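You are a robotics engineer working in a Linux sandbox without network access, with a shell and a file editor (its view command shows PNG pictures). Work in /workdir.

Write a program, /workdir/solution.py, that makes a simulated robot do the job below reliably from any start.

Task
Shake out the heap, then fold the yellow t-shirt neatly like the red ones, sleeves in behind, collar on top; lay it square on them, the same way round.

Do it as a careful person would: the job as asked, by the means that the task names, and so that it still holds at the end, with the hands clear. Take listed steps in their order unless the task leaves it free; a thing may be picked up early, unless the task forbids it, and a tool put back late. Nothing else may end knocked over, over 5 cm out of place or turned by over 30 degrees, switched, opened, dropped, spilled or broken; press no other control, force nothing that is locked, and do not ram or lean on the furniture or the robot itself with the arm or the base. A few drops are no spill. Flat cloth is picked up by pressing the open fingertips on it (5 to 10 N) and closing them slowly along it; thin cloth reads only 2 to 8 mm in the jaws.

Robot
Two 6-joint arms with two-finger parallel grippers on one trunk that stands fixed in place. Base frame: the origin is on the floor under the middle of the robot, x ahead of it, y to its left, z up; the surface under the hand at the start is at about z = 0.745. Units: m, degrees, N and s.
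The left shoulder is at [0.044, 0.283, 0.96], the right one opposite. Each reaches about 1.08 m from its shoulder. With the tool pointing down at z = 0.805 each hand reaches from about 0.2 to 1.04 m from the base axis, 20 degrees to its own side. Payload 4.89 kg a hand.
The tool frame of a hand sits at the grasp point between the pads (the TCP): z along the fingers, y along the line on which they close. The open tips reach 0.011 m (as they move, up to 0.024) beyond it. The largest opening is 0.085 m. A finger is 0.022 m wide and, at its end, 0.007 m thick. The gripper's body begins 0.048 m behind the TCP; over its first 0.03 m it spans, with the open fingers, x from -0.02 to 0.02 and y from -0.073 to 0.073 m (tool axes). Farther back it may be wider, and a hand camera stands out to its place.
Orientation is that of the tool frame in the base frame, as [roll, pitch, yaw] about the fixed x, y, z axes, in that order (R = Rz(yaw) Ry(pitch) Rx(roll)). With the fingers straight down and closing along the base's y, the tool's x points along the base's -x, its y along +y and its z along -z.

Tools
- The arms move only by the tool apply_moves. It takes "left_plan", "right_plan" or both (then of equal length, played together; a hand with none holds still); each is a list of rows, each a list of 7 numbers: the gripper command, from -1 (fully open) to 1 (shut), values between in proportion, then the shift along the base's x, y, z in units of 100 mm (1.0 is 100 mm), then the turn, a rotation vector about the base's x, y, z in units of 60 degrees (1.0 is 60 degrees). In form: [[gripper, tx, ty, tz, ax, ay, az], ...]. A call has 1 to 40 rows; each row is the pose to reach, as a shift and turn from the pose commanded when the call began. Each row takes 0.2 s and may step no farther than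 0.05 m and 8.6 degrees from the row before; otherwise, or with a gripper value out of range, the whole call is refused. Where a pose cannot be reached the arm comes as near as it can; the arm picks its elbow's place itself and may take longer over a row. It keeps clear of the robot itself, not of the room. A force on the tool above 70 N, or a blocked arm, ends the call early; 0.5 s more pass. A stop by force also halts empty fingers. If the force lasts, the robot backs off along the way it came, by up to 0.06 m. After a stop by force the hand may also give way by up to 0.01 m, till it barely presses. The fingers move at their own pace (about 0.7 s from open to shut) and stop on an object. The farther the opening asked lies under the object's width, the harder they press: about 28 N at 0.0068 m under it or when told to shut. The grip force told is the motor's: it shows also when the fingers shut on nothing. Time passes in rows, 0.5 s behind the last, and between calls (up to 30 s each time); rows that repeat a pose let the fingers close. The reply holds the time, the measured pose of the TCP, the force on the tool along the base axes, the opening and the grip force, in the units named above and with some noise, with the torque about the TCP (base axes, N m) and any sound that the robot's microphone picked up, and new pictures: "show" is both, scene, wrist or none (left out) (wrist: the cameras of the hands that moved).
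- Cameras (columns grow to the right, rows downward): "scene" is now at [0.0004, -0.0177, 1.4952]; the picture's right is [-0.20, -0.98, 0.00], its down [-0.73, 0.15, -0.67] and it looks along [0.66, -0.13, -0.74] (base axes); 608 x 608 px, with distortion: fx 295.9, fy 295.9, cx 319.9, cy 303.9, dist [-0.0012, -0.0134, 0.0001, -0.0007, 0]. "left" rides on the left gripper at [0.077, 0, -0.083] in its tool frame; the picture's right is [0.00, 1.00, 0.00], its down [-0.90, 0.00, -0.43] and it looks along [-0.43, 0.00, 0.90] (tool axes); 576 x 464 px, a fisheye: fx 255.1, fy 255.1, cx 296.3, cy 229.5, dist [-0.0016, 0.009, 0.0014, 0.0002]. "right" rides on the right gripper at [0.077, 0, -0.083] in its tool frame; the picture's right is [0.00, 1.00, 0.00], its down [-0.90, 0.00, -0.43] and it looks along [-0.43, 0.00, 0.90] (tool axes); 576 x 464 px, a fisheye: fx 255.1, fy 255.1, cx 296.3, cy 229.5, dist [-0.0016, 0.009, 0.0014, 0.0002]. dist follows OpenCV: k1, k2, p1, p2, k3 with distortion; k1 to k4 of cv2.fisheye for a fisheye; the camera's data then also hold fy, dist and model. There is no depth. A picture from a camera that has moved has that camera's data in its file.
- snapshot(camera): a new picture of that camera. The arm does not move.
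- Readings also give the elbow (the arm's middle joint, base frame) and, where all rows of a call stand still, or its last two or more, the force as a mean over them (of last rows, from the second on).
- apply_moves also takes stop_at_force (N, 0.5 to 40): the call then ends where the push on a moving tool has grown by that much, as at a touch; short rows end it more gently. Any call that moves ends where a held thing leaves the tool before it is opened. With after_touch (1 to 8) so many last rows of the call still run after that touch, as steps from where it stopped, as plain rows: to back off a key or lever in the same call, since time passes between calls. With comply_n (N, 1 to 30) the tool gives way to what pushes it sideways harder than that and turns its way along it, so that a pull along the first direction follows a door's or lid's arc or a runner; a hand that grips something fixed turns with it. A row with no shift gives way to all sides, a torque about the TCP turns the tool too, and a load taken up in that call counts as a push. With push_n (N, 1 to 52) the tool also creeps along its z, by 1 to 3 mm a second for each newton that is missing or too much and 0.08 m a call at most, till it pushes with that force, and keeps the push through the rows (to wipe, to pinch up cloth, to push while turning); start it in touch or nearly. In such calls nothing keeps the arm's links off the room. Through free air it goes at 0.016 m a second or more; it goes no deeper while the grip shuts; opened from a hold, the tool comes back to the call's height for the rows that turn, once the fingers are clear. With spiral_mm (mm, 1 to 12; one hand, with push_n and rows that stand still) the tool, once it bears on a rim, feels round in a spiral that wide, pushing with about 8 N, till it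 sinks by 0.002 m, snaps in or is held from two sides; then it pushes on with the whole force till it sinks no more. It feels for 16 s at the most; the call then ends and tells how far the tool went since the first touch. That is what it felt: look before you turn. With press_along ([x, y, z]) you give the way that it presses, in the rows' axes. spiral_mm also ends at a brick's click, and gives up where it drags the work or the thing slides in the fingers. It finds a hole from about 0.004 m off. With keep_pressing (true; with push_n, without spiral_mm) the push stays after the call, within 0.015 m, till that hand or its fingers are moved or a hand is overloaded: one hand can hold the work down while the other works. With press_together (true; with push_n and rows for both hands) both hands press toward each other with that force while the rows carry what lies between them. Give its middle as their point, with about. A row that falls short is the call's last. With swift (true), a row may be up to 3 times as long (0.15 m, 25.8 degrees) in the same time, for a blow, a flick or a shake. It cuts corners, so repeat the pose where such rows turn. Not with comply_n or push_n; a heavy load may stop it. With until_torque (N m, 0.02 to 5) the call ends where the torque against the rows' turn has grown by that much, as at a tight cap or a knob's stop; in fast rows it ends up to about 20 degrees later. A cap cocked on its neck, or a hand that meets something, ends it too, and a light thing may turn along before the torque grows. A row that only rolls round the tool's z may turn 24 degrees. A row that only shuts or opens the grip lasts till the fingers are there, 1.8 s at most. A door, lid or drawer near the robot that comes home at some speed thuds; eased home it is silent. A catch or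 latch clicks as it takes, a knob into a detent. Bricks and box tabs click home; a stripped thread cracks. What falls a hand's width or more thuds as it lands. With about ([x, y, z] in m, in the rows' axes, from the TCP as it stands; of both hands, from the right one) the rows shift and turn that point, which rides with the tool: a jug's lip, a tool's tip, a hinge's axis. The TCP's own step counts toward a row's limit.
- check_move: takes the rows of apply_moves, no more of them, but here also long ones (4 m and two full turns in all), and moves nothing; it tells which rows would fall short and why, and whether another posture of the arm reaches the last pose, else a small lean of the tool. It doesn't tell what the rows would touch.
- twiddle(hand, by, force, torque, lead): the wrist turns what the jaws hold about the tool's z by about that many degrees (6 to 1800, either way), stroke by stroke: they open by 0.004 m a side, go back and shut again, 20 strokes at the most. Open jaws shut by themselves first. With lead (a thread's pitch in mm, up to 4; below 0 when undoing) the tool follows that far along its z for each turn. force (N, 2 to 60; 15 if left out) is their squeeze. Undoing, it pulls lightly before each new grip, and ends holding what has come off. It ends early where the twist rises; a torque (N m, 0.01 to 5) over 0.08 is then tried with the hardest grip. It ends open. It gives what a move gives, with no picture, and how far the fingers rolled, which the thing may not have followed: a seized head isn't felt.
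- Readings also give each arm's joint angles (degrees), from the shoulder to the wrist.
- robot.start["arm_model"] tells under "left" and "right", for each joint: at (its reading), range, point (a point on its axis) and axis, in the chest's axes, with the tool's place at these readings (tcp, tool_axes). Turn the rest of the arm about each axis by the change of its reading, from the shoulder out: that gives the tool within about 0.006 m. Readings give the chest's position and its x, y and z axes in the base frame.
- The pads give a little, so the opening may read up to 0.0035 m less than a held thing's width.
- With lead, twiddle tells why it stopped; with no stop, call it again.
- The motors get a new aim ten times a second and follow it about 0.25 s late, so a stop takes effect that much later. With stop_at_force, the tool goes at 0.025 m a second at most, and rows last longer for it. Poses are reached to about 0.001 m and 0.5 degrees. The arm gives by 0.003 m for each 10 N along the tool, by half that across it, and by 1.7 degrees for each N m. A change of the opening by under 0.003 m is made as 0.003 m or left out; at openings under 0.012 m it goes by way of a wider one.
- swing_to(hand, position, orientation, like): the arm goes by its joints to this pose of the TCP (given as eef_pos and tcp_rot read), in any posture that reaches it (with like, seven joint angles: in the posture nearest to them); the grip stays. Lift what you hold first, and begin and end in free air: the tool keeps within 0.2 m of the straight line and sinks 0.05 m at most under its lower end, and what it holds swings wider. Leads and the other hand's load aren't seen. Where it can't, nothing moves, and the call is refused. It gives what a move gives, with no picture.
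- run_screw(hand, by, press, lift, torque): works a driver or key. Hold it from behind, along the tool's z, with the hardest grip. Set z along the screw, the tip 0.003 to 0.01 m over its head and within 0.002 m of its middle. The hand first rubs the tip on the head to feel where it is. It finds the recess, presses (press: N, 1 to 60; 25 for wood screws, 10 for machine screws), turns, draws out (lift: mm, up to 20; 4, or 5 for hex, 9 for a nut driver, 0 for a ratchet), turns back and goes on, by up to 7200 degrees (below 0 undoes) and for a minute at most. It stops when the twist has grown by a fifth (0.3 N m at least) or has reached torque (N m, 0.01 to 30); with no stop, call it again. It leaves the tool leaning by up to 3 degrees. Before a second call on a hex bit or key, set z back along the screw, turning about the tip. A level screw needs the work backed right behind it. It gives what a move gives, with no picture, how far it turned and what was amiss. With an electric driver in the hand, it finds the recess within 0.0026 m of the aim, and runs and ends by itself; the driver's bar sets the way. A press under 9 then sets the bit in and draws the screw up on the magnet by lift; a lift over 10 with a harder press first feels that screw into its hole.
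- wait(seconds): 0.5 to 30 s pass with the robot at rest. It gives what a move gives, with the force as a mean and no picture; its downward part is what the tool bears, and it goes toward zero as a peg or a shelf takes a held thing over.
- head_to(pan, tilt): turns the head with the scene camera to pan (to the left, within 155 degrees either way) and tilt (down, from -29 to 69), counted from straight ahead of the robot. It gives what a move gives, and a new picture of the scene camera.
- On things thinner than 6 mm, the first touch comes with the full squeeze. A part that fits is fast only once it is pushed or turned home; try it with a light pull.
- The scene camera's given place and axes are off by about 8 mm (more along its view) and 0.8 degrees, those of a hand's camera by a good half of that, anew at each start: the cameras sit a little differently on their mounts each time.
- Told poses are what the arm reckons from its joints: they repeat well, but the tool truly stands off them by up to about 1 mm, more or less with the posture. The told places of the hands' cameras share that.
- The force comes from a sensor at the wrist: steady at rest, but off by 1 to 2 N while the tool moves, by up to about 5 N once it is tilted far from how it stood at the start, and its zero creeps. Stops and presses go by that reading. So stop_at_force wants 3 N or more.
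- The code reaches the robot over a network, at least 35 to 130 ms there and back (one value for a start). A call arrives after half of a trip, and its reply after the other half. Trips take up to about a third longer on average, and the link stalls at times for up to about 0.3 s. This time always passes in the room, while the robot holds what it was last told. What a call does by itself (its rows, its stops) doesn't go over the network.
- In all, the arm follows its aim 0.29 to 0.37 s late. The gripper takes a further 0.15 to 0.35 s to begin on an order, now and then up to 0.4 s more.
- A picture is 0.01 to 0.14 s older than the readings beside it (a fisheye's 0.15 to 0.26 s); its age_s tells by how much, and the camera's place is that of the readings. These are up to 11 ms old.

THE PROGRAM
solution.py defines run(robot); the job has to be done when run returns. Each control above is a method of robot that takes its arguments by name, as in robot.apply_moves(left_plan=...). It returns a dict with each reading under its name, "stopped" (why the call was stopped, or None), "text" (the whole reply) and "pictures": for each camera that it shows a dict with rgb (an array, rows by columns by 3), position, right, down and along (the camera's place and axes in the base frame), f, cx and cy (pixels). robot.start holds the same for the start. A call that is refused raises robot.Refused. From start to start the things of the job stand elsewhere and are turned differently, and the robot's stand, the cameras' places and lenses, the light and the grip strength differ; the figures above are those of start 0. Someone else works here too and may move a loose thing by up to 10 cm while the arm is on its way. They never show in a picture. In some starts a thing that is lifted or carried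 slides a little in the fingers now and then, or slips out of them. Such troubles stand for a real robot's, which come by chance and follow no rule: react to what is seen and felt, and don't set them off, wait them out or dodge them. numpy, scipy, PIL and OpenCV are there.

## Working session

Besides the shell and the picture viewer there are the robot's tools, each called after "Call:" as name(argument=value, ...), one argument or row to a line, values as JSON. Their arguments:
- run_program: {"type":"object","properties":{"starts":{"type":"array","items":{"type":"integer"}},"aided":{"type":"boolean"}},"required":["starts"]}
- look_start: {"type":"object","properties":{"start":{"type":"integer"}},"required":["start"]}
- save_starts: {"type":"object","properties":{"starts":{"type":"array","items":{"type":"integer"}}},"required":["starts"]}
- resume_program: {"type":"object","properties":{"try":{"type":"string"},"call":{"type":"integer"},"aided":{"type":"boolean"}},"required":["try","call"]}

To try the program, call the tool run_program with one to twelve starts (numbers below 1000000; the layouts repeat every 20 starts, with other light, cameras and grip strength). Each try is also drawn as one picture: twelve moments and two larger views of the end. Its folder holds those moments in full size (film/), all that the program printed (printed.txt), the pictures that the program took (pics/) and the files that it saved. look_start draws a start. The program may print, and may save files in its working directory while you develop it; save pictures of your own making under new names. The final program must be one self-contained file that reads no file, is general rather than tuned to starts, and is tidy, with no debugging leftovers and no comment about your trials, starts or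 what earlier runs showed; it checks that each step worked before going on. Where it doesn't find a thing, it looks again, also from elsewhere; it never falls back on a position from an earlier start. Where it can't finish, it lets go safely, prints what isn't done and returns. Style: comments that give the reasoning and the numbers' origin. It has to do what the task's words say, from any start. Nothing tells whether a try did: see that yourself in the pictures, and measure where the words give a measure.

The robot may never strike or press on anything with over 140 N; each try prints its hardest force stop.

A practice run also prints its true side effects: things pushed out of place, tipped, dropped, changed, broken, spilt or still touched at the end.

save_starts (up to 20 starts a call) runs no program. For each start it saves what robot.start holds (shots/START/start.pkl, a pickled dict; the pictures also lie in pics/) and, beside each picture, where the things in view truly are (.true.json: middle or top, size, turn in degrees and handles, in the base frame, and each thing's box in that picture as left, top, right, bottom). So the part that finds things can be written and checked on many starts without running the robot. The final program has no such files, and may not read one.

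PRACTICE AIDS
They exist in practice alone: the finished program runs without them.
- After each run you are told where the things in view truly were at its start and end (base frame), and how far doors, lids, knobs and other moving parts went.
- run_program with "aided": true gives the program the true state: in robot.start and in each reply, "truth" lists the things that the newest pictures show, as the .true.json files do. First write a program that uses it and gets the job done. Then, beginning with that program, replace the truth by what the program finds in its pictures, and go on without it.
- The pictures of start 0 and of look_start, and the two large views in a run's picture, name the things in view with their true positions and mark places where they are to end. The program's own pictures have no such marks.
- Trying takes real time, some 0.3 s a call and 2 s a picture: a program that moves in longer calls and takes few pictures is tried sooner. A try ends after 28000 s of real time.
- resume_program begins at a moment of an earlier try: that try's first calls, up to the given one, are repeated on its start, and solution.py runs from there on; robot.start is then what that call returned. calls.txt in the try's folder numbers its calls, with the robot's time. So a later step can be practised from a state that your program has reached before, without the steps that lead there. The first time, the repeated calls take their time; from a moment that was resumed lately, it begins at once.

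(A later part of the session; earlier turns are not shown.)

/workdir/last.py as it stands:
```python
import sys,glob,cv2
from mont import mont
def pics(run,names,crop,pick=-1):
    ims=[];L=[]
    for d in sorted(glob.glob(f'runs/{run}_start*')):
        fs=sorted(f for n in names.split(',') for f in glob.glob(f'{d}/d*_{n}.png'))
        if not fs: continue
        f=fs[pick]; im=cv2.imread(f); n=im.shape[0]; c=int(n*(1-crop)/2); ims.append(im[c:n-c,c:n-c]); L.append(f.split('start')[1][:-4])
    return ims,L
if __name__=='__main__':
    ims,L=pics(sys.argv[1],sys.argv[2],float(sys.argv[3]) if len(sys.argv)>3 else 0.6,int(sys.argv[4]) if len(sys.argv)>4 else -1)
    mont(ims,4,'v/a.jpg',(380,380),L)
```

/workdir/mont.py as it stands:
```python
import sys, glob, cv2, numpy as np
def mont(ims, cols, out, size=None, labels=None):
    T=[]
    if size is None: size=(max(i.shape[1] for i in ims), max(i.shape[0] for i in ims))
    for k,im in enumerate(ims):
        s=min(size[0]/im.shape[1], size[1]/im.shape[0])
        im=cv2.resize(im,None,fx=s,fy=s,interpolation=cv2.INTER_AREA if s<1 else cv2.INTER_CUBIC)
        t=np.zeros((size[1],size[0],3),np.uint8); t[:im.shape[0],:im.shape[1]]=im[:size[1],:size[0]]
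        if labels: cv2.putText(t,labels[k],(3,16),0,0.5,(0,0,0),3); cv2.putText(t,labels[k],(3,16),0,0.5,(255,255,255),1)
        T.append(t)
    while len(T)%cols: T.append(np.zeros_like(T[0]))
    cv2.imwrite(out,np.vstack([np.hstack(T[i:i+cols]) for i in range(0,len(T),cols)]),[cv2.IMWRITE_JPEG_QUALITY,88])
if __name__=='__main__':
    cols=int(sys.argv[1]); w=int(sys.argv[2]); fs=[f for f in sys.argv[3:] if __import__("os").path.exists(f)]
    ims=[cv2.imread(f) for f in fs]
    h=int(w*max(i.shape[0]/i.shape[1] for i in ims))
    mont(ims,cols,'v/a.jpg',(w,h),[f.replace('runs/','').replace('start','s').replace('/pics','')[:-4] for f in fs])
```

```bash
cd /workdir && cat runs/015_start25/log.txt | cut -c1-220 | head -120; cat runs/015_start25/printed.txt | tail -20
```

```text
table [0.3, 0.176] 0.5 248.36476
   mv t=2.9 r=8 4 ('l', [0.4491, 0.2972, 1.0742], [0, 0], [0.7, 0.9, -0.3], 0.0852) ('r', [0.5595, -0.0499, 1.1433], [0, 0], [-1.1, -0.5, 0.0], 0.0852)  
TRUTH heap open 0.18 top 0.837 [[0.575, 0.089, 0.746], [0.627, 0.044, 0.746], [0.605, -0.072, 0.748], [0.57, 0.003, 0.746]] [0.571, 0.016, 0.804] box [[0.501, 0.051, 0.765], [0.627, -0.088, 0.75], [0.725, 0.028, 0.755], 
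  choice 0.046 0.0 {}
   mv t=6.0 r=13 12 ('r', [0.6063, -0.0638, 0.8459], [0, 0], [-1.1, -0.1, 0.4], 0.0504)   RED [0.551, -0.432]
  aim [0.012, 0.0]
   mv t=7.5 r=26 4 ('r', [0.619, -0.0636, 0.7707], [0, 0], [-0.9, 0.0, 1.6], 0.0504)   RED [0.551, -0.432]
   mv t=8.3 r=42 1 ('r', [0.6189, -0.0637, 0.7698], [0, 0], [-0.7, 0.3, 3.1], 0.0504)   RED [0.551, -0.432]
   mv t=9.2 r=57 1 ('r', [0.619, -0.0636, 0.7694], [0, 0], [-0.7, 0.1, 4.9], 0.0504)   RED [0.551, -0.432]
   mv t=14.8 r=189 1 ('r', [0.62, -0.063, 0.7723], [0, 0], [-0.7, -0.8, 10.5], 0.0064)   RED [0.551, -0.432]
   mv t=18.6 r=269 16 ('r', [0.5495, -0.0048, 1.3387], [6, 6], [-0.8, -0.3, -0.6], 0.006)  
   mv t=21.1 r=330 9 ('r', [0.5488, -0.0047, 1.3382], [6, 6], [-0.8, -0.5, -0.1], 0.006)  
   mv t=24.6 r=417 14 ('r', [0.5541, -0.2722, 1.0485], [0, 0], [-1.1, 0.1, -0.4], 0.006)   RED [0.551, -0.432]
   mv t=27.7 r=481 12 ('l', [0.5506, 0.0971, 0.9535], [0, 0], [0.6, 0.7, -0.4], 0.0852)   RED [0.551, -0.432]
TRUTH dangle open 0.18 top 1.045 [[0.579, -0.053, 0.746], [0.528, -0.17, 0.747], [0.555, -0.281, 1.022], [0.519, 0.008, 0.749]] [0.511, -0.234, 0.824] box [[0.504, -0.002, 0.764], [0.517, -0.273, 0.871], [0.56, -0.297, 1
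  choice 0.0 0.0 {}
   mv t=29.1 r=514 4 ('l', [0.5293, -0.0081, 0.8435], [0, 0], [0.2, -0.1, -0.4], 0.0364)   RED [0.551, -0.432]
  aim [-0.0, 0.002]
   mv t=30.6 r=546 4 ('l', [0.53, -0.0062, 0.7716], [0, 0], [0.5, 1.4, 5.9], 0.0368)   RED [0.551, -0.432]
   mv t=32.0 r=586 1 ('l', [0.5298, -0.0064, 0.7729], [0, 0], [0.0, 0.8, 8.4], 0.0023)   RED [0.551, -0.432]
   mv t=35.1 r=663 12 ('l', [0.5803, 0.178, 1.1685], [0, 0], [0.4, 0.5, -0.2], 0.0023) ('r', [0.5843, -0.2619, 1.1677], [0, 0], [-0.1, 0.4, -0.8], 0.006)   RED [0.551, -0.432]
   mv t=37.2 r=705 1 ('l', [0.5794, 0.2067, 1.1686], [0, 0], [0.4, -1.9, -0.2], 0.0023) ('r', [0.584, -0.2907, 1.168], [0, 0], [-0.5, 1.8, -0.3], 0.006) stopped in row 1 (left hand): the force on the tool changed by as m
   mv t=38.1 r=720 1 ('l', [0.5798, 0.1996, 1.1687], [0, 0], [0.7, -0.1, -0.6], 0.0023) ('r', [0.5838, -0.2836, 1.1684], [0, 0], [-1.0, 0.3, -0.8], 0.006)   RED [0.551, -0.432]
gap 0.483
   mv t=41.4 r=797 9 ('l', [0.5796, 0.1994, 1.1696], [0, 0], [0.2, -0.6, -0.9], 0.0023) ('r', [0.5841, -0.2836, 1.1683], [0, 0], [-0.2, 0.4, -0.1], 0.006)   RED [0.551, -0.432]
   mv t=46.1 r=891 16 ('l', [0.4104, 0.1983, 0.8002], [0, 0], [-0.2, -0.2, 0.4], 0.0023) ('r', [0.4137, -0.285, 0.8315], [0, 0], [-0.9, -0.1, 0.1], 0.006)   RED [0.551, -0.432]
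   mv t=47.5 r=915 1 ('l', [0.4105, 0.1983, 0.8001], [0, 0], [-0.2, 0.6, 0.5], 0.0304)   RED [0.551, -0.432]
   mv t=51.0 r=967 14 ('l', [0.5511, 0.0572, 1.0533], [0, 0], [-0.5, 0.1, 0.2], 0.0852)   RED [0.551, -0.432]
TRUTH spread open 0.63 top 0.828 [[0.701, 0.078, 0.747], [0.658, -0.258, 0.752], [0.415, -0.294, 0.805], [0.391, 0.197, 0.747]] [0.394, -0.078, 0.747] box [[0.398, -0.291, 0.8], [0.658, -0.258, 0.762], [0.701, 0.078, 0.7
   mv t=52.3 r=985 1 ('r', [0.4138, -0.2852, 0.8315], [0, 0], [-0.7, -0.3, -0.1], 0.03)   RED [0.551, -0.432]
   mv t=55.6 r=998 13 ('l', [0.4488, 0.2969, 1.0735], [0, 0], [0.7, 0.1, 0.0], 0.0852) ('r', [0.5317, -0.0723, 1.1444], [0, 0], [-1.3, -1.0, 1.1], 0.0848)  
TRUTH hem open 0.65 top 0.791 [[0.701, 0.078, 0.747], [0.658, -0.258, 0.752], [0.399, -0.304, 0.747], [0.391, 0.197, 0.748]] [0.394, -0.078, 0.747] box [[0.38, -0.295, 0.751], [0.658, -0.258, 0.762], [0.701, 0.078, 0.747
  choice 0.015 0.0 {}
   mv t=59.1 r=1004 12 ('l', [0.6934, 0.0725, 0.8431], [0, 0], [-0.3, 0.5, 0.5], 0.0352) ('r', [0.6548, -0.2471, 0.8437], [0, 0], [-0.3, 0.0, 0.6], 0.0352)   RED [0.551, -0.432]
  aim [0.002, -0.001]
  aim [-0.004, 0.0]
   mv t=60.7 r=1015 4 ('l', [0.6955, 0.0717, 0.7701], [0, 0], [-0.2, 0.5, 2.2], 0.0352) ('r', [0.651, -0.2464, 0.7705], [0, 0], [-0.8, -0.5, 2.3], 0.0352)   RED [0.551, -0.432]
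   mv t=61.6 r=1028 1 ('l', [0.6956, 0.0716, 0.7697], [0, 0], [-1.5, 0.3, 6.3], 0.0356) ('r', [0.6509, -0.2463, 0.7702], [0, 0], [-1.5, -1.1, 5.1], 0.0352)   RED [0.551, -0.432]
   mv t=67.2 r=1115 1 ('l', [0.6958, 0.0707, 0.7707], [0, 0], [0.0, -1.0, 6.2], 0.0023) ('r', [0.6515, -0.2455, 0.7713], [0, 0], [-0.1, 2.1, 7.1], 0.0068)   RED [0.551, -0.432]
   mv t=70.7 r=1159 14 ('l', [0.5209, 0.1006, 1.3031], [0, 0], [0.2, 0.6, -1.5], 0.0023) ('r', [0.5223, -0.2054, 1.3042], [0, 0], [0.1, -0.2, -0.2], 0.0032)  
   mv t=73.3 r=1192 9 ('l', [0.5212, 0.1006, 1.3031], [0, 0], [0.4, -0.7, 0.2], 0.0023) ('r', [0.5235, -0.2054, 1.3039], [0, 0], [-0.8, 0.4, 0.1], 0.0032)  
   mv t=79.4 r=1266 27 ('l', [0.7791, 0.1033, 0.7754], [16, 0], [-1.0, -0.1, 1.4], 0.0023) ('r', [0.7881, -0.2038, 0.7765], [0, 0], [-1.3, 0.7, 1.1], 0.0032)   RED [0.551, -0.432]
   mv t=80.7 r=1283 1 ('l', [0.7791, 0.1032, 0.775], [16, 0], [0.1, 1.2, -0.1], 0.0304) ('r', [0.7881, -0.204, 0.776], [0, 0], [-1.3, 0.5, 0.7], 0.03)   RED [0.551, -0.432]
   mv t=84.2 r=1299 14 ('l', [0.4492, 0.297, 1.0734], [0, 0], [0.1, 0.1, -1.1], 0.0852) ('r', [0.5322, -0.0727, 1.1434], [0, 0], [-0.8, 0.3, 0.7], 0.0852)  
TRUTH flat open 0.92 top 0.782 [[0.791, 0.117, 0.748], [0.797, -0.22, 0.747], [0.457, -0.227, 0.746], [0.465, 0.11, 0.746]] [0.323, -0.071, 0.747] box [[0.372, 0.114, 0.755], [0.381, -0.253, 0.755], [0.801, -0.224, 0.755
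flat [0.79, -0.056] [-1.0, -0.03] 0.487 0.353
  choice 0.019 0.014 {}
   mv t=89.1 r=1306 15 ('l', [0.4182, -0.2525, 0.8432], [-6, -6], [-0.1, 0.1, -0.4], 0.0348) ('r', [0.7758, -0.2151, 0.8449], [0, 0], [-1.6, -0.3, 0.1], 0.0352)   RED [0.551, -0.432]
  aim [-0.0, 0.013]
  aim [-0.0, 0.005]
   mv t=90.5 r=1317 4 ('l', [0.4158, -0.2421, 0.77], [0, 0], [-0.3, -0.3, 3.0], 0.0348) ('r', [0.7756, -0.2102, 0.7704], [0, 0], [-0.5, -0.7, 2.8], 0.0352)   RED [0.551, -0.432]
   mv t=91.4 r=1331 1 ('l', [0.4158, -0.2423, 0.7698], [0, 0], [-0.5, 0.3, 4.2], 0.0352) ('r', [0.7756, -0.2103, 0.7701], [0, 0], [-0.8, -0.9, 4.9], 0.0352)   RED [0.551, -0.432]
   mv t=97.1 r=1464 1 ('l', [0.4163, -0.2422, 0.7706], [0, 0], [1.3, 1.3, 6.2], 0.0064) ('r', [0.7755, -0.2093, 0.7713], [0, 0], [0.7, 1.5, 6.8], 0.0048)   RED [0.551, -0.432]
   mv t=100.0 r=1508 7 ('l', [0.4125, -0.1211, 0.7827], [0, 0], [0.0, 0.6, 0.1], 0.0064) ('r', [0.7728, -0.1305, 0.7838], [0, 0], [-0.1, 0.0, 0.8], 0.0048)   RED [0.551, -0.432]
   mv t=101.2 r=1524 1 ('l', [0.4125, -0.1211, 0.7827], [0, 0], [-0.2, 0.6, -0.1], 0.0204) ('r', [0.7729, -0.1318, 0.7826], [0, 0], [-0.7, 0.1, 0.5], 0.02)   RED [0.551, -0.432]
   mv t=102.1 r=1533 1 ('l', [0.4107, -0.0804, 0.7808], [0, 0], [-0.1, -0.5, -0.2], 0.0204) ('r', [0.7724, -0.0914, 0.7808], [0, 0], [-0.3, -0.2, 1.0], 0.02)   RED [0.551, -0.432]
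   mv t=105.7 r=1552 14 ('l', [0.4491, 0.2969, 1.0731], [0, 0], [0.0, -0.4, -0.6], 0.0852) ('r', [0.5316, -0.0722, 1.1447], [0, 0], [-0.5, -0.7, -0.1], 0.0852)  
TRUTH side1 open 0.71 top 0.784 [[0.793, 0.107, 0.748], [0.79, -0.101, 0.763], [0.454, -0.105, 0.758], [0.465, 0.109, 0.746]] [0.327, -0.08, 0.747] box [[0.374, 0.106, 0.755], [0.333, -0.172, 0.752], [0.8, -0.155, 0.753]
  choice 0.019 0.013 {}
   mv t=109.2 r=1556 12 ('l', [0.4041, 0.1222, 0.8438], [0, 0], [0.0, 1.1, -0.2], 0.0352) ('r', [0.7684, 0.0961, 0.8441], [8, 0], [-0.1, 0.4, 0.8], 0.0356)  
  aim [0.0, -0.013]
  aim [0.0, -0.001]
   mv t=110.9 r=1564 4 ('l', [0.4056, 0.1091, 0.7698], [0, 0], [-0.3, 1.4, 3.5], 0.0352) ('r', [0.7704, 0.0944, 0.7709], [5, 0], [-0.5, -1.7, 2.5], 0.0356)  
   mv t=111.7 r=1572 1 ('l', [0.4056, 0.109, 0.7695], [0, 0], [-0.9, 1.3, 5.9], 0.0352) ('r', [0.7706, 0.0943, 0.7705], [5, 0], [-0.4, -1.4, 3.9], 0.0356)  
   mv t=117.4 r=1652 1 ('l', [0.4055, 0.1078, 0.7709], [0, 0], [0.4, -1.0, 7.9], 0.0048) ('r', [0.7707, 0.0942, 0.7715], [5, 0], [-1.3, -1.4, 6.0], 0.0029)  
   mv t=119.5 r=1676 7 ('l', [0.4095, -0.0136, 0.783], [0, 0], [0.7, 0.9, -0.3], 0.0044) ('r', [0.7745, 0.0227, 0.7839], [0, 0], [-1.2, -0.3, 1.6], 0.0029)   RED [0.551, -0.432]
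   mv t=120.7 r=1689 1 ('l', [0.4088, -0.0127, 0.7826], [0, 0], [0.0, 0.3, -0.6], 0.0204) ('r', [0.7746, 0.0227, 0.7838], [0, 0], [-0.9, -0.4, 1.3], 0.02)   RED [0.551, -0.432]
   mv t=122.3 r=1704 1 ('l', [0.41, -0.0525, 0.78], [0, 0], [0.0, 0.4, 0.1], 0.0204) ('r', [0.7756, -0.0176, 0.781], [0, 0], [-0.1, 0.6, 0.3], 0.02)   RED [0.551, -0.432]
   mv t=126.7 r=1719 14 ('l', [0.449, 0.2971, 1.0735], [0, 0], [0.6, -0.2, -0.9], 0.0852) ('r', [0.5321, -0.0725, 1.1441], [0, 0], [-0.7, -0.7, 0.2], 0.0852)  
TRUTH side2 open 0.52 top 0.784 [[0.794, -0.006, 0.76], [0.794, -0.088, 0.764], [0.457, -0.097, 0.758], [0.425, -0.007, 0.758]] [0.329, -0.073, 0.747] box [[0.334, 0.026, 0.754], [0.336, -0.164, 0.752], [0.805, -0.142, 0
strip [0.798, -0.045] [-0.999, -0.047] 0.491 [0.199, 0.206, 0.209, 0.204, 0.201, 0.198]
  choice 0.094 0.0 {}
   mv t=130.2 r=1724 12 ('l', [0.3414, 0.0144, 0.8443], [0, 0], [-0.4, 0.5, -0.8], 0.0404) ('r', [0.3408, -0.1473, 0.8449], [0, 0], [-1.3, 0.6, 0.5], 0.0404)   RED [0.551, -0.432]
  aim [0.015, -0.008]
  aim [0.007, -0.004]
   mv t=131.7 r=1730 4 ('l', [0.3574, 0.0061, 0.7711], [0, 0], [0.0, 1.5, 4.2], 0.0404) ('r', [0.3485, -0.1511, 0.7715], [0, 0], [-2.3, 0.1, 3.5], 0.0404)   RED [0.551, -0.432]
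   mv t=132.5 r=1738 1 ('l', [0.3573, 0.0061, 0.7711], [0, 0], [-0.1, 1.7, 4.1], 0.0404) ('r', [0.3489, -0.151, 0.771], [0, 0], [-1.4, -0.9, 4.8], 0.0404)   RED [0.551, -0.432]
   mv t=134.8 r=1767 1 ('l', [0.3582, 0.006, 0.7725], [0, 0], [1.6, -0.7, 7.1], 0.0032) ('r', [0.3498, -0.1506, 0.7727], [0, 0], [1.2, -0.7, 11.8], 0.0044)   RED [0.551, -0.432]
  pull 0 [0.013, 0.111, 0.211, 0.311]
   mv t=138.5 r=1807 14 ('l', [0.6929, 0.0223, 0.8764], [0, 0], [0.1, 0.8, -0.3], 0.0032) ('r', [0.6969, -0.1348, 0.8811], [0, 0], [-1.1, -0.5, 0.5], 0.0044)   RED [0.551, -0.432]
  aim [0.004, 0.0]
  aim [-0.005, -0.0]
   mv t=140.2 r=1825 5 ('l', [0.7476, 0.025, 0.7893], [8, 0], [-0.1, 0.0, 0.5], 0.0032) ('r', [0.7489, -0.1322, 0.7898], [0, 0], [-1.0, -0.7, 2.7], 0.0044)   RED [0.551, -0.432]
   mv t=141.6 r=1838 1 ('l', [0.7476, 0.0251, 0.789], [8, 0], [-0.2, 0.4, 0.5], 0.0224) ('r', [0.7488, -0.1323, 0.789], [0, 0], [-0.5, -0.6, 1.7], 0.0224)   RED [0.551, -0.432]
   mv t=142.4 r=1845 1 ('l', [0.7876, 0.0269, 0.7886], [8, 0], [-0.6, 1.0, -0.2], 0.0224) ('r', [0.7887, -0.1298, 0.7895], [0, 0], [-0.6, -0.2, 0.7], 0.0224)   RED [0.551, -0.432]
   mv t=147.4 r=1861 21 ('l', [0.4511, 0.1273, 1.0233], [0, 0], [0.4, 0.4, -1.1], 0.0852) ('r', [0.5821, -0.4251, 1.0843], [0, 0], [0.1, -0.1, 0.2], 0.0848)   RED [0.551, -0.432]
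TRUTH pile open 0.25 top 0.798 [[0.782, -0.007, 0.757], [0.776, -0.063, 0.759], [0.677, -0.1, 0.759], [0.708, 0.043, 0.762]] [0.765, -0.054, 0.777] box [[0.567, 0.038, 0.763], [0.58, -0.155, 0.77], [0.793, -0.144, 0.75],
pile [0.543, -0.434] [0.951, 0.308] [0.209, 0.233]
   mv t=150.5 r=1864 12 ('l', [0.4497, 0.2971, 1.0733], [0, 0], [0.2, 0.5, -0.3], 0.0852) ('r', [0.7176, -0.0493, 1.1435], [0, 0], [-0.8, 0.3, -0.2], 0.0848)  
TRUTH half open 0.25 top 0.798 [[0.782, -0.007, 0.757], [0.776, -0.063, 0.759], [0.677, -0.1, 0.759], [0.708, 0.043, 0.762]] [0.765, -0.054, 0.777] box [[0.567, 0.038, 0.763], [0.58, -0.155, 0.77], [0.793, -0.144, 0.75],
packet [0.675, -0.049] 4.718 [0.202, 0.226] out [0.002, 0.002, 0.002, 0.007]
  stage [0.0, 0.0]
  choice 0.188 0.035 {}
   mv t=154.9 r=1868 12 ('l', [0.5742, 0.0302, 0.8451], [0, -8], [-0.3, 0.9, 0.0], 0.0404) ('r', [0.5855, -0.1444, 0.846], [-1, 10], [-0.6, 0.2, 0.5], 0.0404)   RED [0.551, -0.432]
  aim [0.015, -0.007]
  aim [0.011, -0.0]
   mv t=156.3 r=1876 4 ('l', [0.5886, 0.0226, 0.7743], [0, -5], [-0.7, 1.0, 5.1], 0.0408) ('r', [0.597, -0.1444, 0.7748], [-1, 10], [-1.3, -0.7, 5.4], 0.0404)   RED [0.551, -0.432]
   mv t=162.0 r=1955 1 ('l', [0.5889, 0.0217, 0.7757], [0, -5], [-1.0, -0.6, 9.6], 0.0064) ('r', [0.5977, -0.1444, 0.7759], [-1, 10], [1.3, 0.0, 8.1], 0.0068)   RED [0.551, -0.432]
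   mv t=166.9 r=2007 21 ('l', [0.6346, -0.3142, 1.0215], [12, -22], [-0.5, -0.4, -0.9], 0.006) ('r', [0.6892, -0.4799, 1.0236], [-1, 10], [-0.7, 1.2, 0.6], 0.0068)   RED [0.551, -0.432]
   mv t=170.8 r=2054 15 ('l', [0.4354, -0.3826, 0.8236], [0, -16], [0.6, 0.4, -0.2], 0.0048) ('r', [0.4845, -0.5464, 0.8244], [-1, 10], [-0.4, 1.0, 2.8], 0.0068)   RED [0.551, -0.432]
   mv t=173.1 r=2074 1 ('l', [0.435, -0.3832, 0.8223], [0, -16], [-0.4, 1.0, 0.0], 0.0248) ('r', [0.4844, -0.5462, 0.8235], [-1, 10], [-0.7, 0.5, 1.2], 0.0248)   RED [0.551, -0.432]
   mv t=174.1 r=2082 1 ('l', [0.4063, -0.3925, 0.8346], [0, -16], [-0.4, 0.0, -0.1], 0.0248) ('r', [0.4561, -0.5544, 0.8356], [-1, 10], [-0.8, 0.0, 1.2], 0.0248)   RED [0.551, -0.432]
   mv t=178.2 r=2092 17 ('l', [0.4503, 0.1271, 1.0234], [0, 0], [0.3, -0.1, -0.7], 0.0852) ('r', [0.583, -0.4341, 1.0841], [0, 0], [-1.4, -0.1, 0.0], 0.0848)   RED [0.551, -0.432]
TRUTH laid open 0.27 top 0.819 [[0.63, -0.395, 0.808], [0.634, -0.476, 0.806], [0.577, -0.467, 0.8], [0.567, -0.352, 0.799]] [0.652, -0.406, 0.791] box [[0.415, -0.379, 0.791], [0.46, -0.56, 0.808], [0.681, -0.511, 0.802
packet [0.542, -0.437] 13.928 [0.215, 0.232] out [0.002, 0.002, 0.008, 0.007]
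   mv t=184.2 r=2097 26 ('r', [0.5909, -0.435, 0.8426], [0, 25], [-0.4, 0.2, 1.4], 0.0601)   RED [0.551, -0.432]
   mv t=186.0 r=2111 4 ('r', [0.5912, -0.4256, 0.8164], [0, 0], [-0.2, -0.1, 4.0], 0.0601)   RED [0.551, -0.432]
   mv t=187.0 r=2117 2 ('r', [0.5908, -0.4252, 0.8698], [0, 0], [-1.5, -0.5, 0.0], 0.0601)   RED [0.551, -0.432]
   mv t=188.3 r=2119 3 ('r', [0.5566, -0.4401, 0.8447], [0, 16], [0.3, -0.4, 1.6], 0.0601)   RED [0.551, -0.432]
   mv t=190.3 r=2129 2 ('r', [0.5572, -0.4339, 0.8162], [0, 0], [-0.5, -0.7, 3.1], 0.0601)   RED [0.551, -0.432]
   mv t=191.3 r=2135 2 ('r', [0.5565, -0.4337, 0.8698], [0, 0], [-0.9, 0.3, 0.4], 0.0601)   RED [0.551, -0.432]
   mv t=192.5 r=2136 3 ('r', [0.5229, -0.4484, 0.8448], [0, 16], [-0.4, -0.4, 1.5], 0.0601)   RED [0.551, -0.432]
   mv t=194.4 r=2145 2 ('r', [0.5231, -0.4422, 0.8161], [0, 0], [-1.5, 0.3, 3.0], 0.0601)   RED [0.551, -0.432]
   mv t=195.4 r=2152 2 ('r', [0.5225, -0.442, 0.8702], [0, 0], [-1.1, -0.6, -0.4], 0.0601)   RED [0.551, -0.432]
   mv t=196.4 r=2154 2 ('r', [0.4844, -0.4577, 0.8452], [0, 16], [0.0, 0.4, 1.7], 0.0601)   RED [0.551, -0.432]
   mv t=198.3 r=2164 2 ('r', [0.4843, -0.4512, 0.8156], [0, 0], [0.0, -0.9, 2.8], 0.0601)   RED [0.551, -0.432]
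   mv t=199.3 r=2170 2 ('r', [0.4835, -0.4514, 0.8706], [0, 0], [-1.0, -0.4, 0.4], 0.0601)   RED [0.551, -0.432]
   mv t=205.2 r=2176 26 ('l', [0.4506, 0.1265, 1.0234], [0, 0], [0.2, 0.5, -1.2], 0.0852) ('r', [0.5826, -0.4342, 1.0842], [0, 0], [-0.3, -0.2, 0.5], 0.0848)   RED [0.551, -0.432]
TRUTH pat open 0.28 top 0.817 [[0.631, -0.395, 0.805], [0.635, -0.476, 0.804], [0.577, -0.466, 0.797], [0.568, -0.352, 0.799]] [0.653, -0.406, 0.79] box [[0.416, -0.378, 0.793], [0.46, -0.56, 0.808], [0.683, -0.511, 0.80
packet [0.542, -0.436] 13.928 [0.215, 0.233] out [0.002, 0.001, 0.007, 0.009]
```

View /workdir/runs/015_start25/film.png

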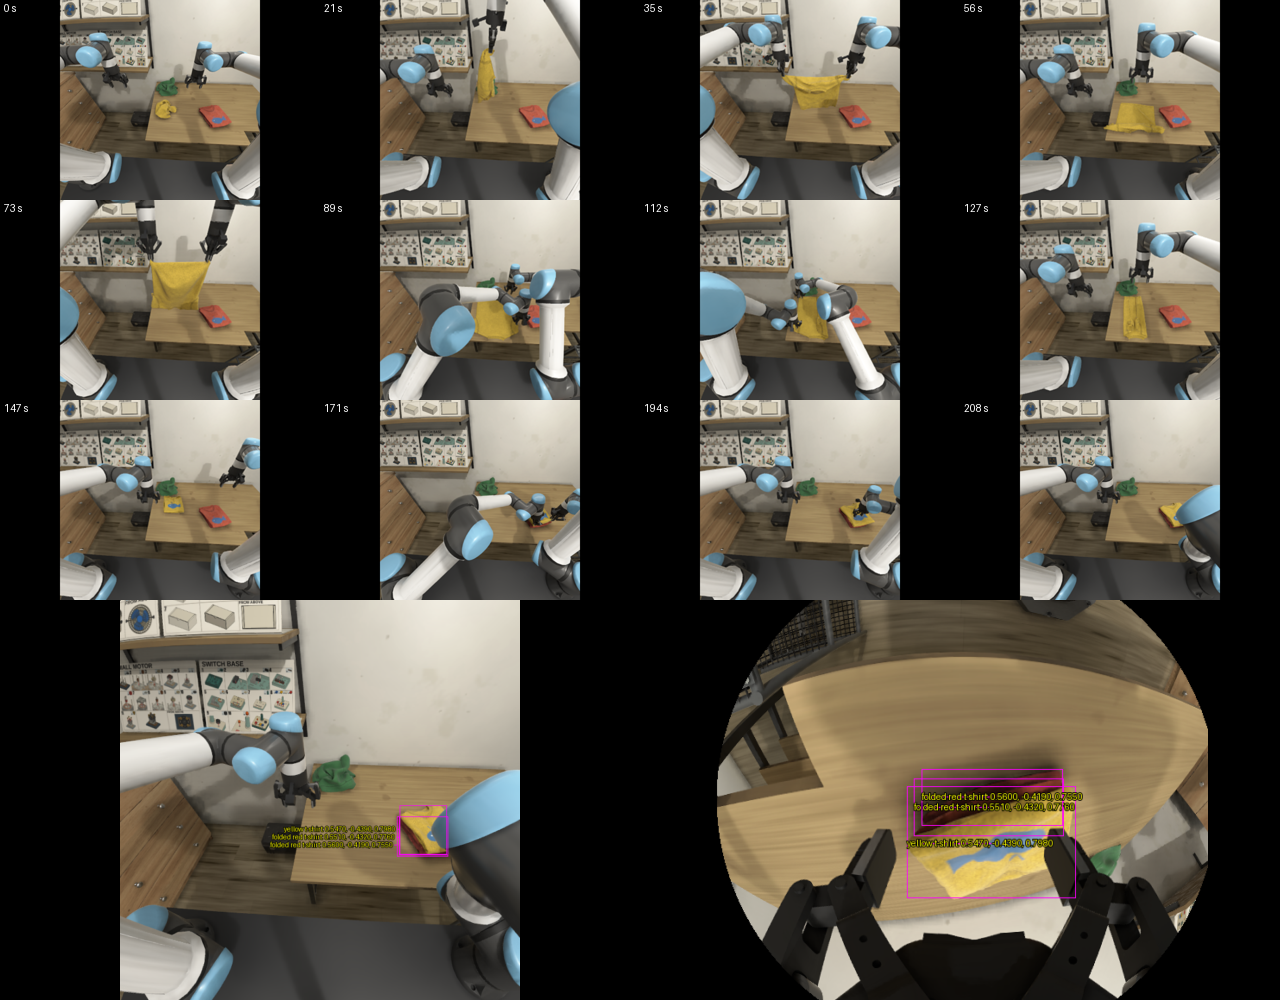

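```bash
cd /workdir && python3 mont.py 5 320 runs/015_start25/d01_heap.png runs/015_start25/d03_dangle.png runs/015_start25/d05_spread.png runs/015_start25/d06_hem.png runs/015_start25/d09_flat.png runs/015_start25/d12_side1.png runs/015_start25/d15_side2.png runs/015_start25/d20_pile.png runs/015_start25/d21_half.png runs/015_start25/d24_laid.png
```

```text
(no output)
```

View /workdir/v/a.jpg

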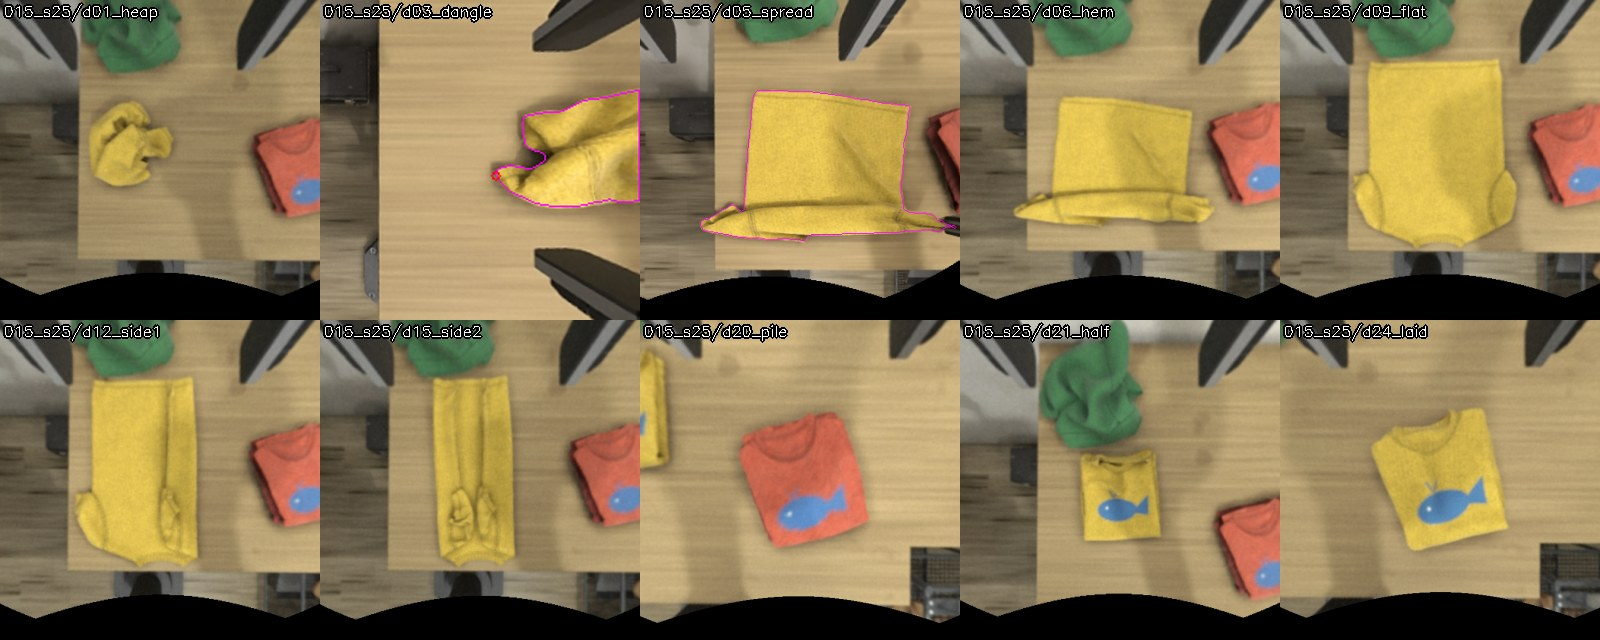

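```bash
cd /workdir && for s in 27 26 31 39 34 22 24 37 35; do echo == $s; grep -E "^pile|^packet|stage|drag|^TRUTH (laid|end)" runs/015_start$s/log.txt | cut -c1-110; grep RED runs/015_start$s/log.txt | sed 's/.*RED/RED/' | sed -n '1p;$p'; done; python3 last.py 015 end,laid,pat 0.75; cat old/src2/move.py | sed -n 1,200p | grep -n "def plan" -A32
```

```text
== 27
pile [0.617, -0.397] [0.877, 0.48] [0.211, 0.234]
packet [0.746, -0.005] -0.574 [0.219, 0.247] out [0.002, 0.003, 0.002, 0.006]
  stage [0.12, 0.0]
TRUTH laid open 0.28 top 0.818 [[0.613, -0.17, 0.76], [0.682, -0.263, 0.786], [0.598, -0.266, 0.793], [0.504, 
packet [0.568, -0.292] 31.168 [0.214, 0.225] out [0.005, 0.002, 0.003, 0.006]
  drag [-0.115, -0.013] -2.5 -0.013 -0.006
TRUTH end open 0.3 top 0.819 [[0.657, -0.247, 0.785], [0.728, -0.371, 0.793], [0.648, -0.375, 0.799], [0.552, 
packet [0.617, -0.395] 30.168 [0.233, 0.22] out [0.01, 0.004, 0.007, 0.007]
RED [0.611, -0.389]
RED [0.617, -0.4]
== 26
pile [0.664, -0.474] [0.976, 0.216] [0.211, 0.235]
packet [0.754, -0.062] -3.615 [0.206, 0.232] out [0.002, 0.002, 0.006, 0.002]
  stage [0.12, -0.0]
TRUTH laid open 0.27 top 0.816 [[0.741, -0.291, 0.77], [0.754, -0.348, 0.794], [0.652, -0.427, 0.8], [0.608, -
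packet [0.635, -0.356] 14.462 [0.195, 0.234] out [0.001, 0.003, 0.006, 0.003]
  drag [-0.121, -0.002] -2.0 -0.002 0.001
TRUTH end open 0.28 top 0.822 [[0.764, -0.39, 0.797], [0.777, -0.468, 0.797], [0.677, -0.548, 0.797], [0.634, 
packet [0.661, -0.469] 13.962 [0.217, 0.23] out [0.004, 0.002, 0.007, 0.002]
RED [0.67, -0.473]
RED [0.675, -0.492]
== 31
pile [0.576, -0.471] [0.99, 0.14] [0.21, 0.235]
packet [0.751, -0.064] -0.822 [0.222, 0.236] out [0.0, 0.004, 0.005, 0.01]
  stage [0.12, -0.0]
TRUTH laid open 0.27 top 0.82 [[0.653, -0.319, 0.769], [0.675, -0.366, 0.795], [0.596, -0.426, 0.798], [0.534,
packet [0.545, -0.354] 11.06 [0.2, 0.226] out [0.002, 0.003, 0.002, 0.01]
  drag [-0.121, 0.008] -3.0 0.008 0.01
TRUTH end open 0.28 top 0.823 [[0.686, -0.421, 0.794], [0.703, -0.485, 0.796], [0.622, -0.545, 0.8], [0.563, -
packet [0.571, -0.467] 8.56 [0.217, 0.225] out [0.002, 0.004, 0.005, 0.012]
RED [0.59, -0.472]
RED [0.595, -0.489]
== 39
pile [0.694, -0.485] [0.978, 0.21] [0.205, 0.228]
packet [0.834, -0.104] -1.696 [0.198, 0.229] out [0.002, 0.001, 0.003, 0.009]
  stage [0.12, 0.0]
TRUTH laid open 0.25 top 0.816 [[0.761, -0.323, 0.768], [0.791, -0.364, 0.786], [0.685, -0.392, 0.797], [0.622
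packet [0.677, -0.367] 15.124 [0.183, 0.218] out [0.003, 0.001, 0.003, 0.008]
  drag [-0.118, -0.014] -3.0 -0.014 -0.005
TRUTH end open 0.27 top 0.82 [[0.786, -0.421, 0.794], [0.81, -0.491, 0.796], [0.703, -0.514, 0.796], [0.644, -
packet [0.698, -0.481] 11.124 [0.204, 0.218] out [0.005, 0.002, 0.003, 0.01]
RED [0.693, -0.485]
RED [0.7, -0.51]
== 34
pile [0.611, -0.378] [0.944, 0.331] [0.21, 0.233]
packet [0.708, 0.098] 2.367 [0.209, 0.234] out [0.003, 0.003, 0.001, 0.015]
  stage [0.27, 0.0]
TRUTH laid open 0.28 top 0.777 [[0.612, -0.055, 0.755], [0.636, -0.14, 0.753], [0.545, -0.208, 0.756], [0.495,
packet [0.508, -0.134] 17.809 [0.196, 0.21] out [0.007, 0.003, 0.006, 0.009]
  drag [-0.263, 0.024] 1.5 0.024 0.006
TRUTH end open 0.28 top 0.836 [[0.697, -0.288, 0.795], [0.723, -0.391, 0.794], [0.656, -0.472, 0.802], [0.582,
packet [0.611, -0.381] 20.809 [0.232, 0.217] out [0.003, 0.002, 0.002, 0.009]
RED [0.619, -0.375]
RED [0.62, -0.377]
== 22
pile [0.657, -0.527] [0.907, -0.422] [0.209, 0.234]
packet [0.767, -0.156] 3.398 [0.209, 0.234] out [0.001, 0.003, 0.004, 0.012]
  stage [0.046, -0.095]
TRUTH laid open 0.26 top 0.818 [[0.688, -0.461, 0.806], [0.666, -0.519, 0.798], [0.573, -0.537, 0.803], [0.625
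packet [0.587, -0.455] -25.45 [0.202, 0.213] out [0.004, 0.001, 0.006, 0.01]
  drag [-0.035, 0.094] 0.5 -0.024 -0.023
TRUTH end open 0.27 top 0.825 [[0.761, -0.518, 0.804], [0.746, -0.582, 0.803], [0.648, -0.593, 0.805], [0.693,
packet [0.654, -0.505] -22.95 [0.211, 0.224] out [0.009, 0.001, 0.006, 0.01]
  drag [-0.019, 0.012] -2.0 0.005 0.038
TRUTH end open 0.28 top 0.826 [[0.756, -0.535, 0.799], [0.738, -0.606, 0.794], [0.643, -0.614, 0.799], [0.691,
packet [0.648, -0.523] -23.45 [0.223, 0.224] out [0.004, 0.002, 0.003, 0.009]
RED [0.665, -0.529]
RED [0.665, -0.53]
== 24
pile [0.485, -0.575] [0.913, -0.408] [0.206, 0.231]
packet [0.648, -0.103] -0.936 [0.205, 0.24] out [0.001, 0.003, 0.001, 0.011]
  stage [0.026, -0.037]
TRUTH laid open 0.28 top 0.822 [[0.583, -0.554, 0.803], [0.524, -0.628, 0.802], [0.491, -0.63, 0.801], [0.511,
packet [0.475, -0.546] -26.063 [0.22, 0.227] out [0.001, 0.001, 0.006, 0.009]
  drag [-0.022, 0.021] 2.0 0.005 0.009
TRUTH end open 0.29 top 0.821 [[0.581, -0.567, 0.801], [0.518, -0.649, 0.796], [0.489, -0.648, 0.8], [0.505, -
packet [0.47, -0.567] -21.063 [0.224, 0.225] out [0.009, 0.002, 0.004, 0.009]
RED [0.479, -0.57]
RED [0.479, -0.57]
== 37
pile [0.634, -0.635] [1.0, -0.03] [0.208, 0.233]
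packet [0.783, -0.218] -2.422 [0.206, 0.218] out [0.002, 0.003, 0.005, 0.01]
  stage [0.15, -0.0]
TRUTH laid open 0.24 top 0.822 [[0.733, -0.498, 0.764], [0.713, -0.435, 0.766], [0.609, -0.463, 0.75], [0.64, 
packet [0.62, -0.48] 3.295 [0.18, 0.209] out [0.004, 0.002, 0.006, 0.013]
  drag [-0.156, 0.005] -5.0 0.005 0.007
TRUTH end open 0.26 top 0.819 [[0.737, -0.639, 0.8], [0.718, -0.554, 0.796], [0.617, -0.592, 0.791], [0.65, -0
packet [0.628, -0.622] 3.295 [0.202, 0.223] out [0.002, 0.002, 0.006, 0.011]
RED [0.639, -0.628]
RED [0.641, -0.655]
== 35
pile [0.689, -0.619] [0.967, -0.255] [0.211, 0.235]
packet [0.823, -0.147] 1.469 [0.211, 0.232] out [0.002, 0.002, 0.002, 0.001]
  stage [0.127, -0.127]
TRUTH laid open 0.27 top 0.831 [[0.699, -0.47, 0.758], [0.686, -0.512, 0.795], [0.618, -0.532, 0.802], [0.592,
packet [0.594, -0.464] -10.279 [0.193, 0.212] out [0.003, 0.001, 0.002, 0.006]
  drag [-0.136, 0.121] -4.5 0.034 0.025
TRUTH end open 0.27 top 0.829 [[0.697, -0.572, 0.797], [0.686, -0.655, 0.798], [0.622, -0.672, 0.798], [0.58, 
packet [0.602, -0.6] -7.279 [0.226, 0.196] out [0.004, 0.003, 0.005, 0.004]
  drag [-0.008, 0.088] -7.5 -0.008 0.006
TRUTH end open 0.28 top 0.821 [[0.785, -0.599, 0.8], [0.763, -0.682, 0.798], [0.697, -0.689, 0.799], [0.668, -
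packet [0.669, -0.613] -12.779 [0.221, 0.227] out [0.005, 0.003, 0.005, 0.006]
RED [0.687, -0.619]
RED [0.689, -0.623]
68:    def plan(s, steps, trial=False):
69-        """steps: [{hand: Goal}] -> keys, worst strain, mean cost"""
70-        hands = list(steps[0])
71-        still = [posture(h, s.pos(h), s.aim[h][1], s.table)[1] for h in HANDS if h not in hands and not trial]
72-        keys, strains, costs = [], [], []
73-        before = None if trial else {h: s.now(h) for h in hands}
74-        for goals in steps:
75-            parts = []
76-            if not trial:
77-                turn = {h: s.turn(h, before[h], goals[h]) for h in hands}
78-                n = int(max(max(dist(goals[h].p, before[h].p) / 0.12, abs(turn[h]) / 0.9) for h in hands)) + 1
79-                end = solve(goals, s.table, still, {})[0] if n > 1 else None
80-                parts = [{h: Goal(a.p + t * (goals[h].p - a.p), turned(a.across, t * turn[h]), goals[h].width, a.lean + t * (end[h] - a.lean))
81-                          for h, a in before.items()} for t in np.arange(1, n) / n]
82-            for part in parts + [goals]:
83-                leans, hard, soft = solve(part, s.table, still, {h: g.lean for h, g in (before or {}).items()})
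84-                before = {h: Goal(g.p, g.across, g.width, leans[h]) for h, g in part.items()}
85-                keys.append(before); strains.append(hard); costs.append(hard + soft)
86-        return keys, max(strains), np.mean(costs)
87-    def go(s, steps, **options):
88-        keys, worst, _ = s.plan(steps)
89-        dbg_plan(s, keys, worst)
90-        return s.run(keys, **options)
91-    def shift(s, moves, width=None, **options):
92-        return s.run([{h: Goal(s.pos(h) + d, s.across(h), width, s.lean(h)) for h, d in moves.items()}], **options)
```

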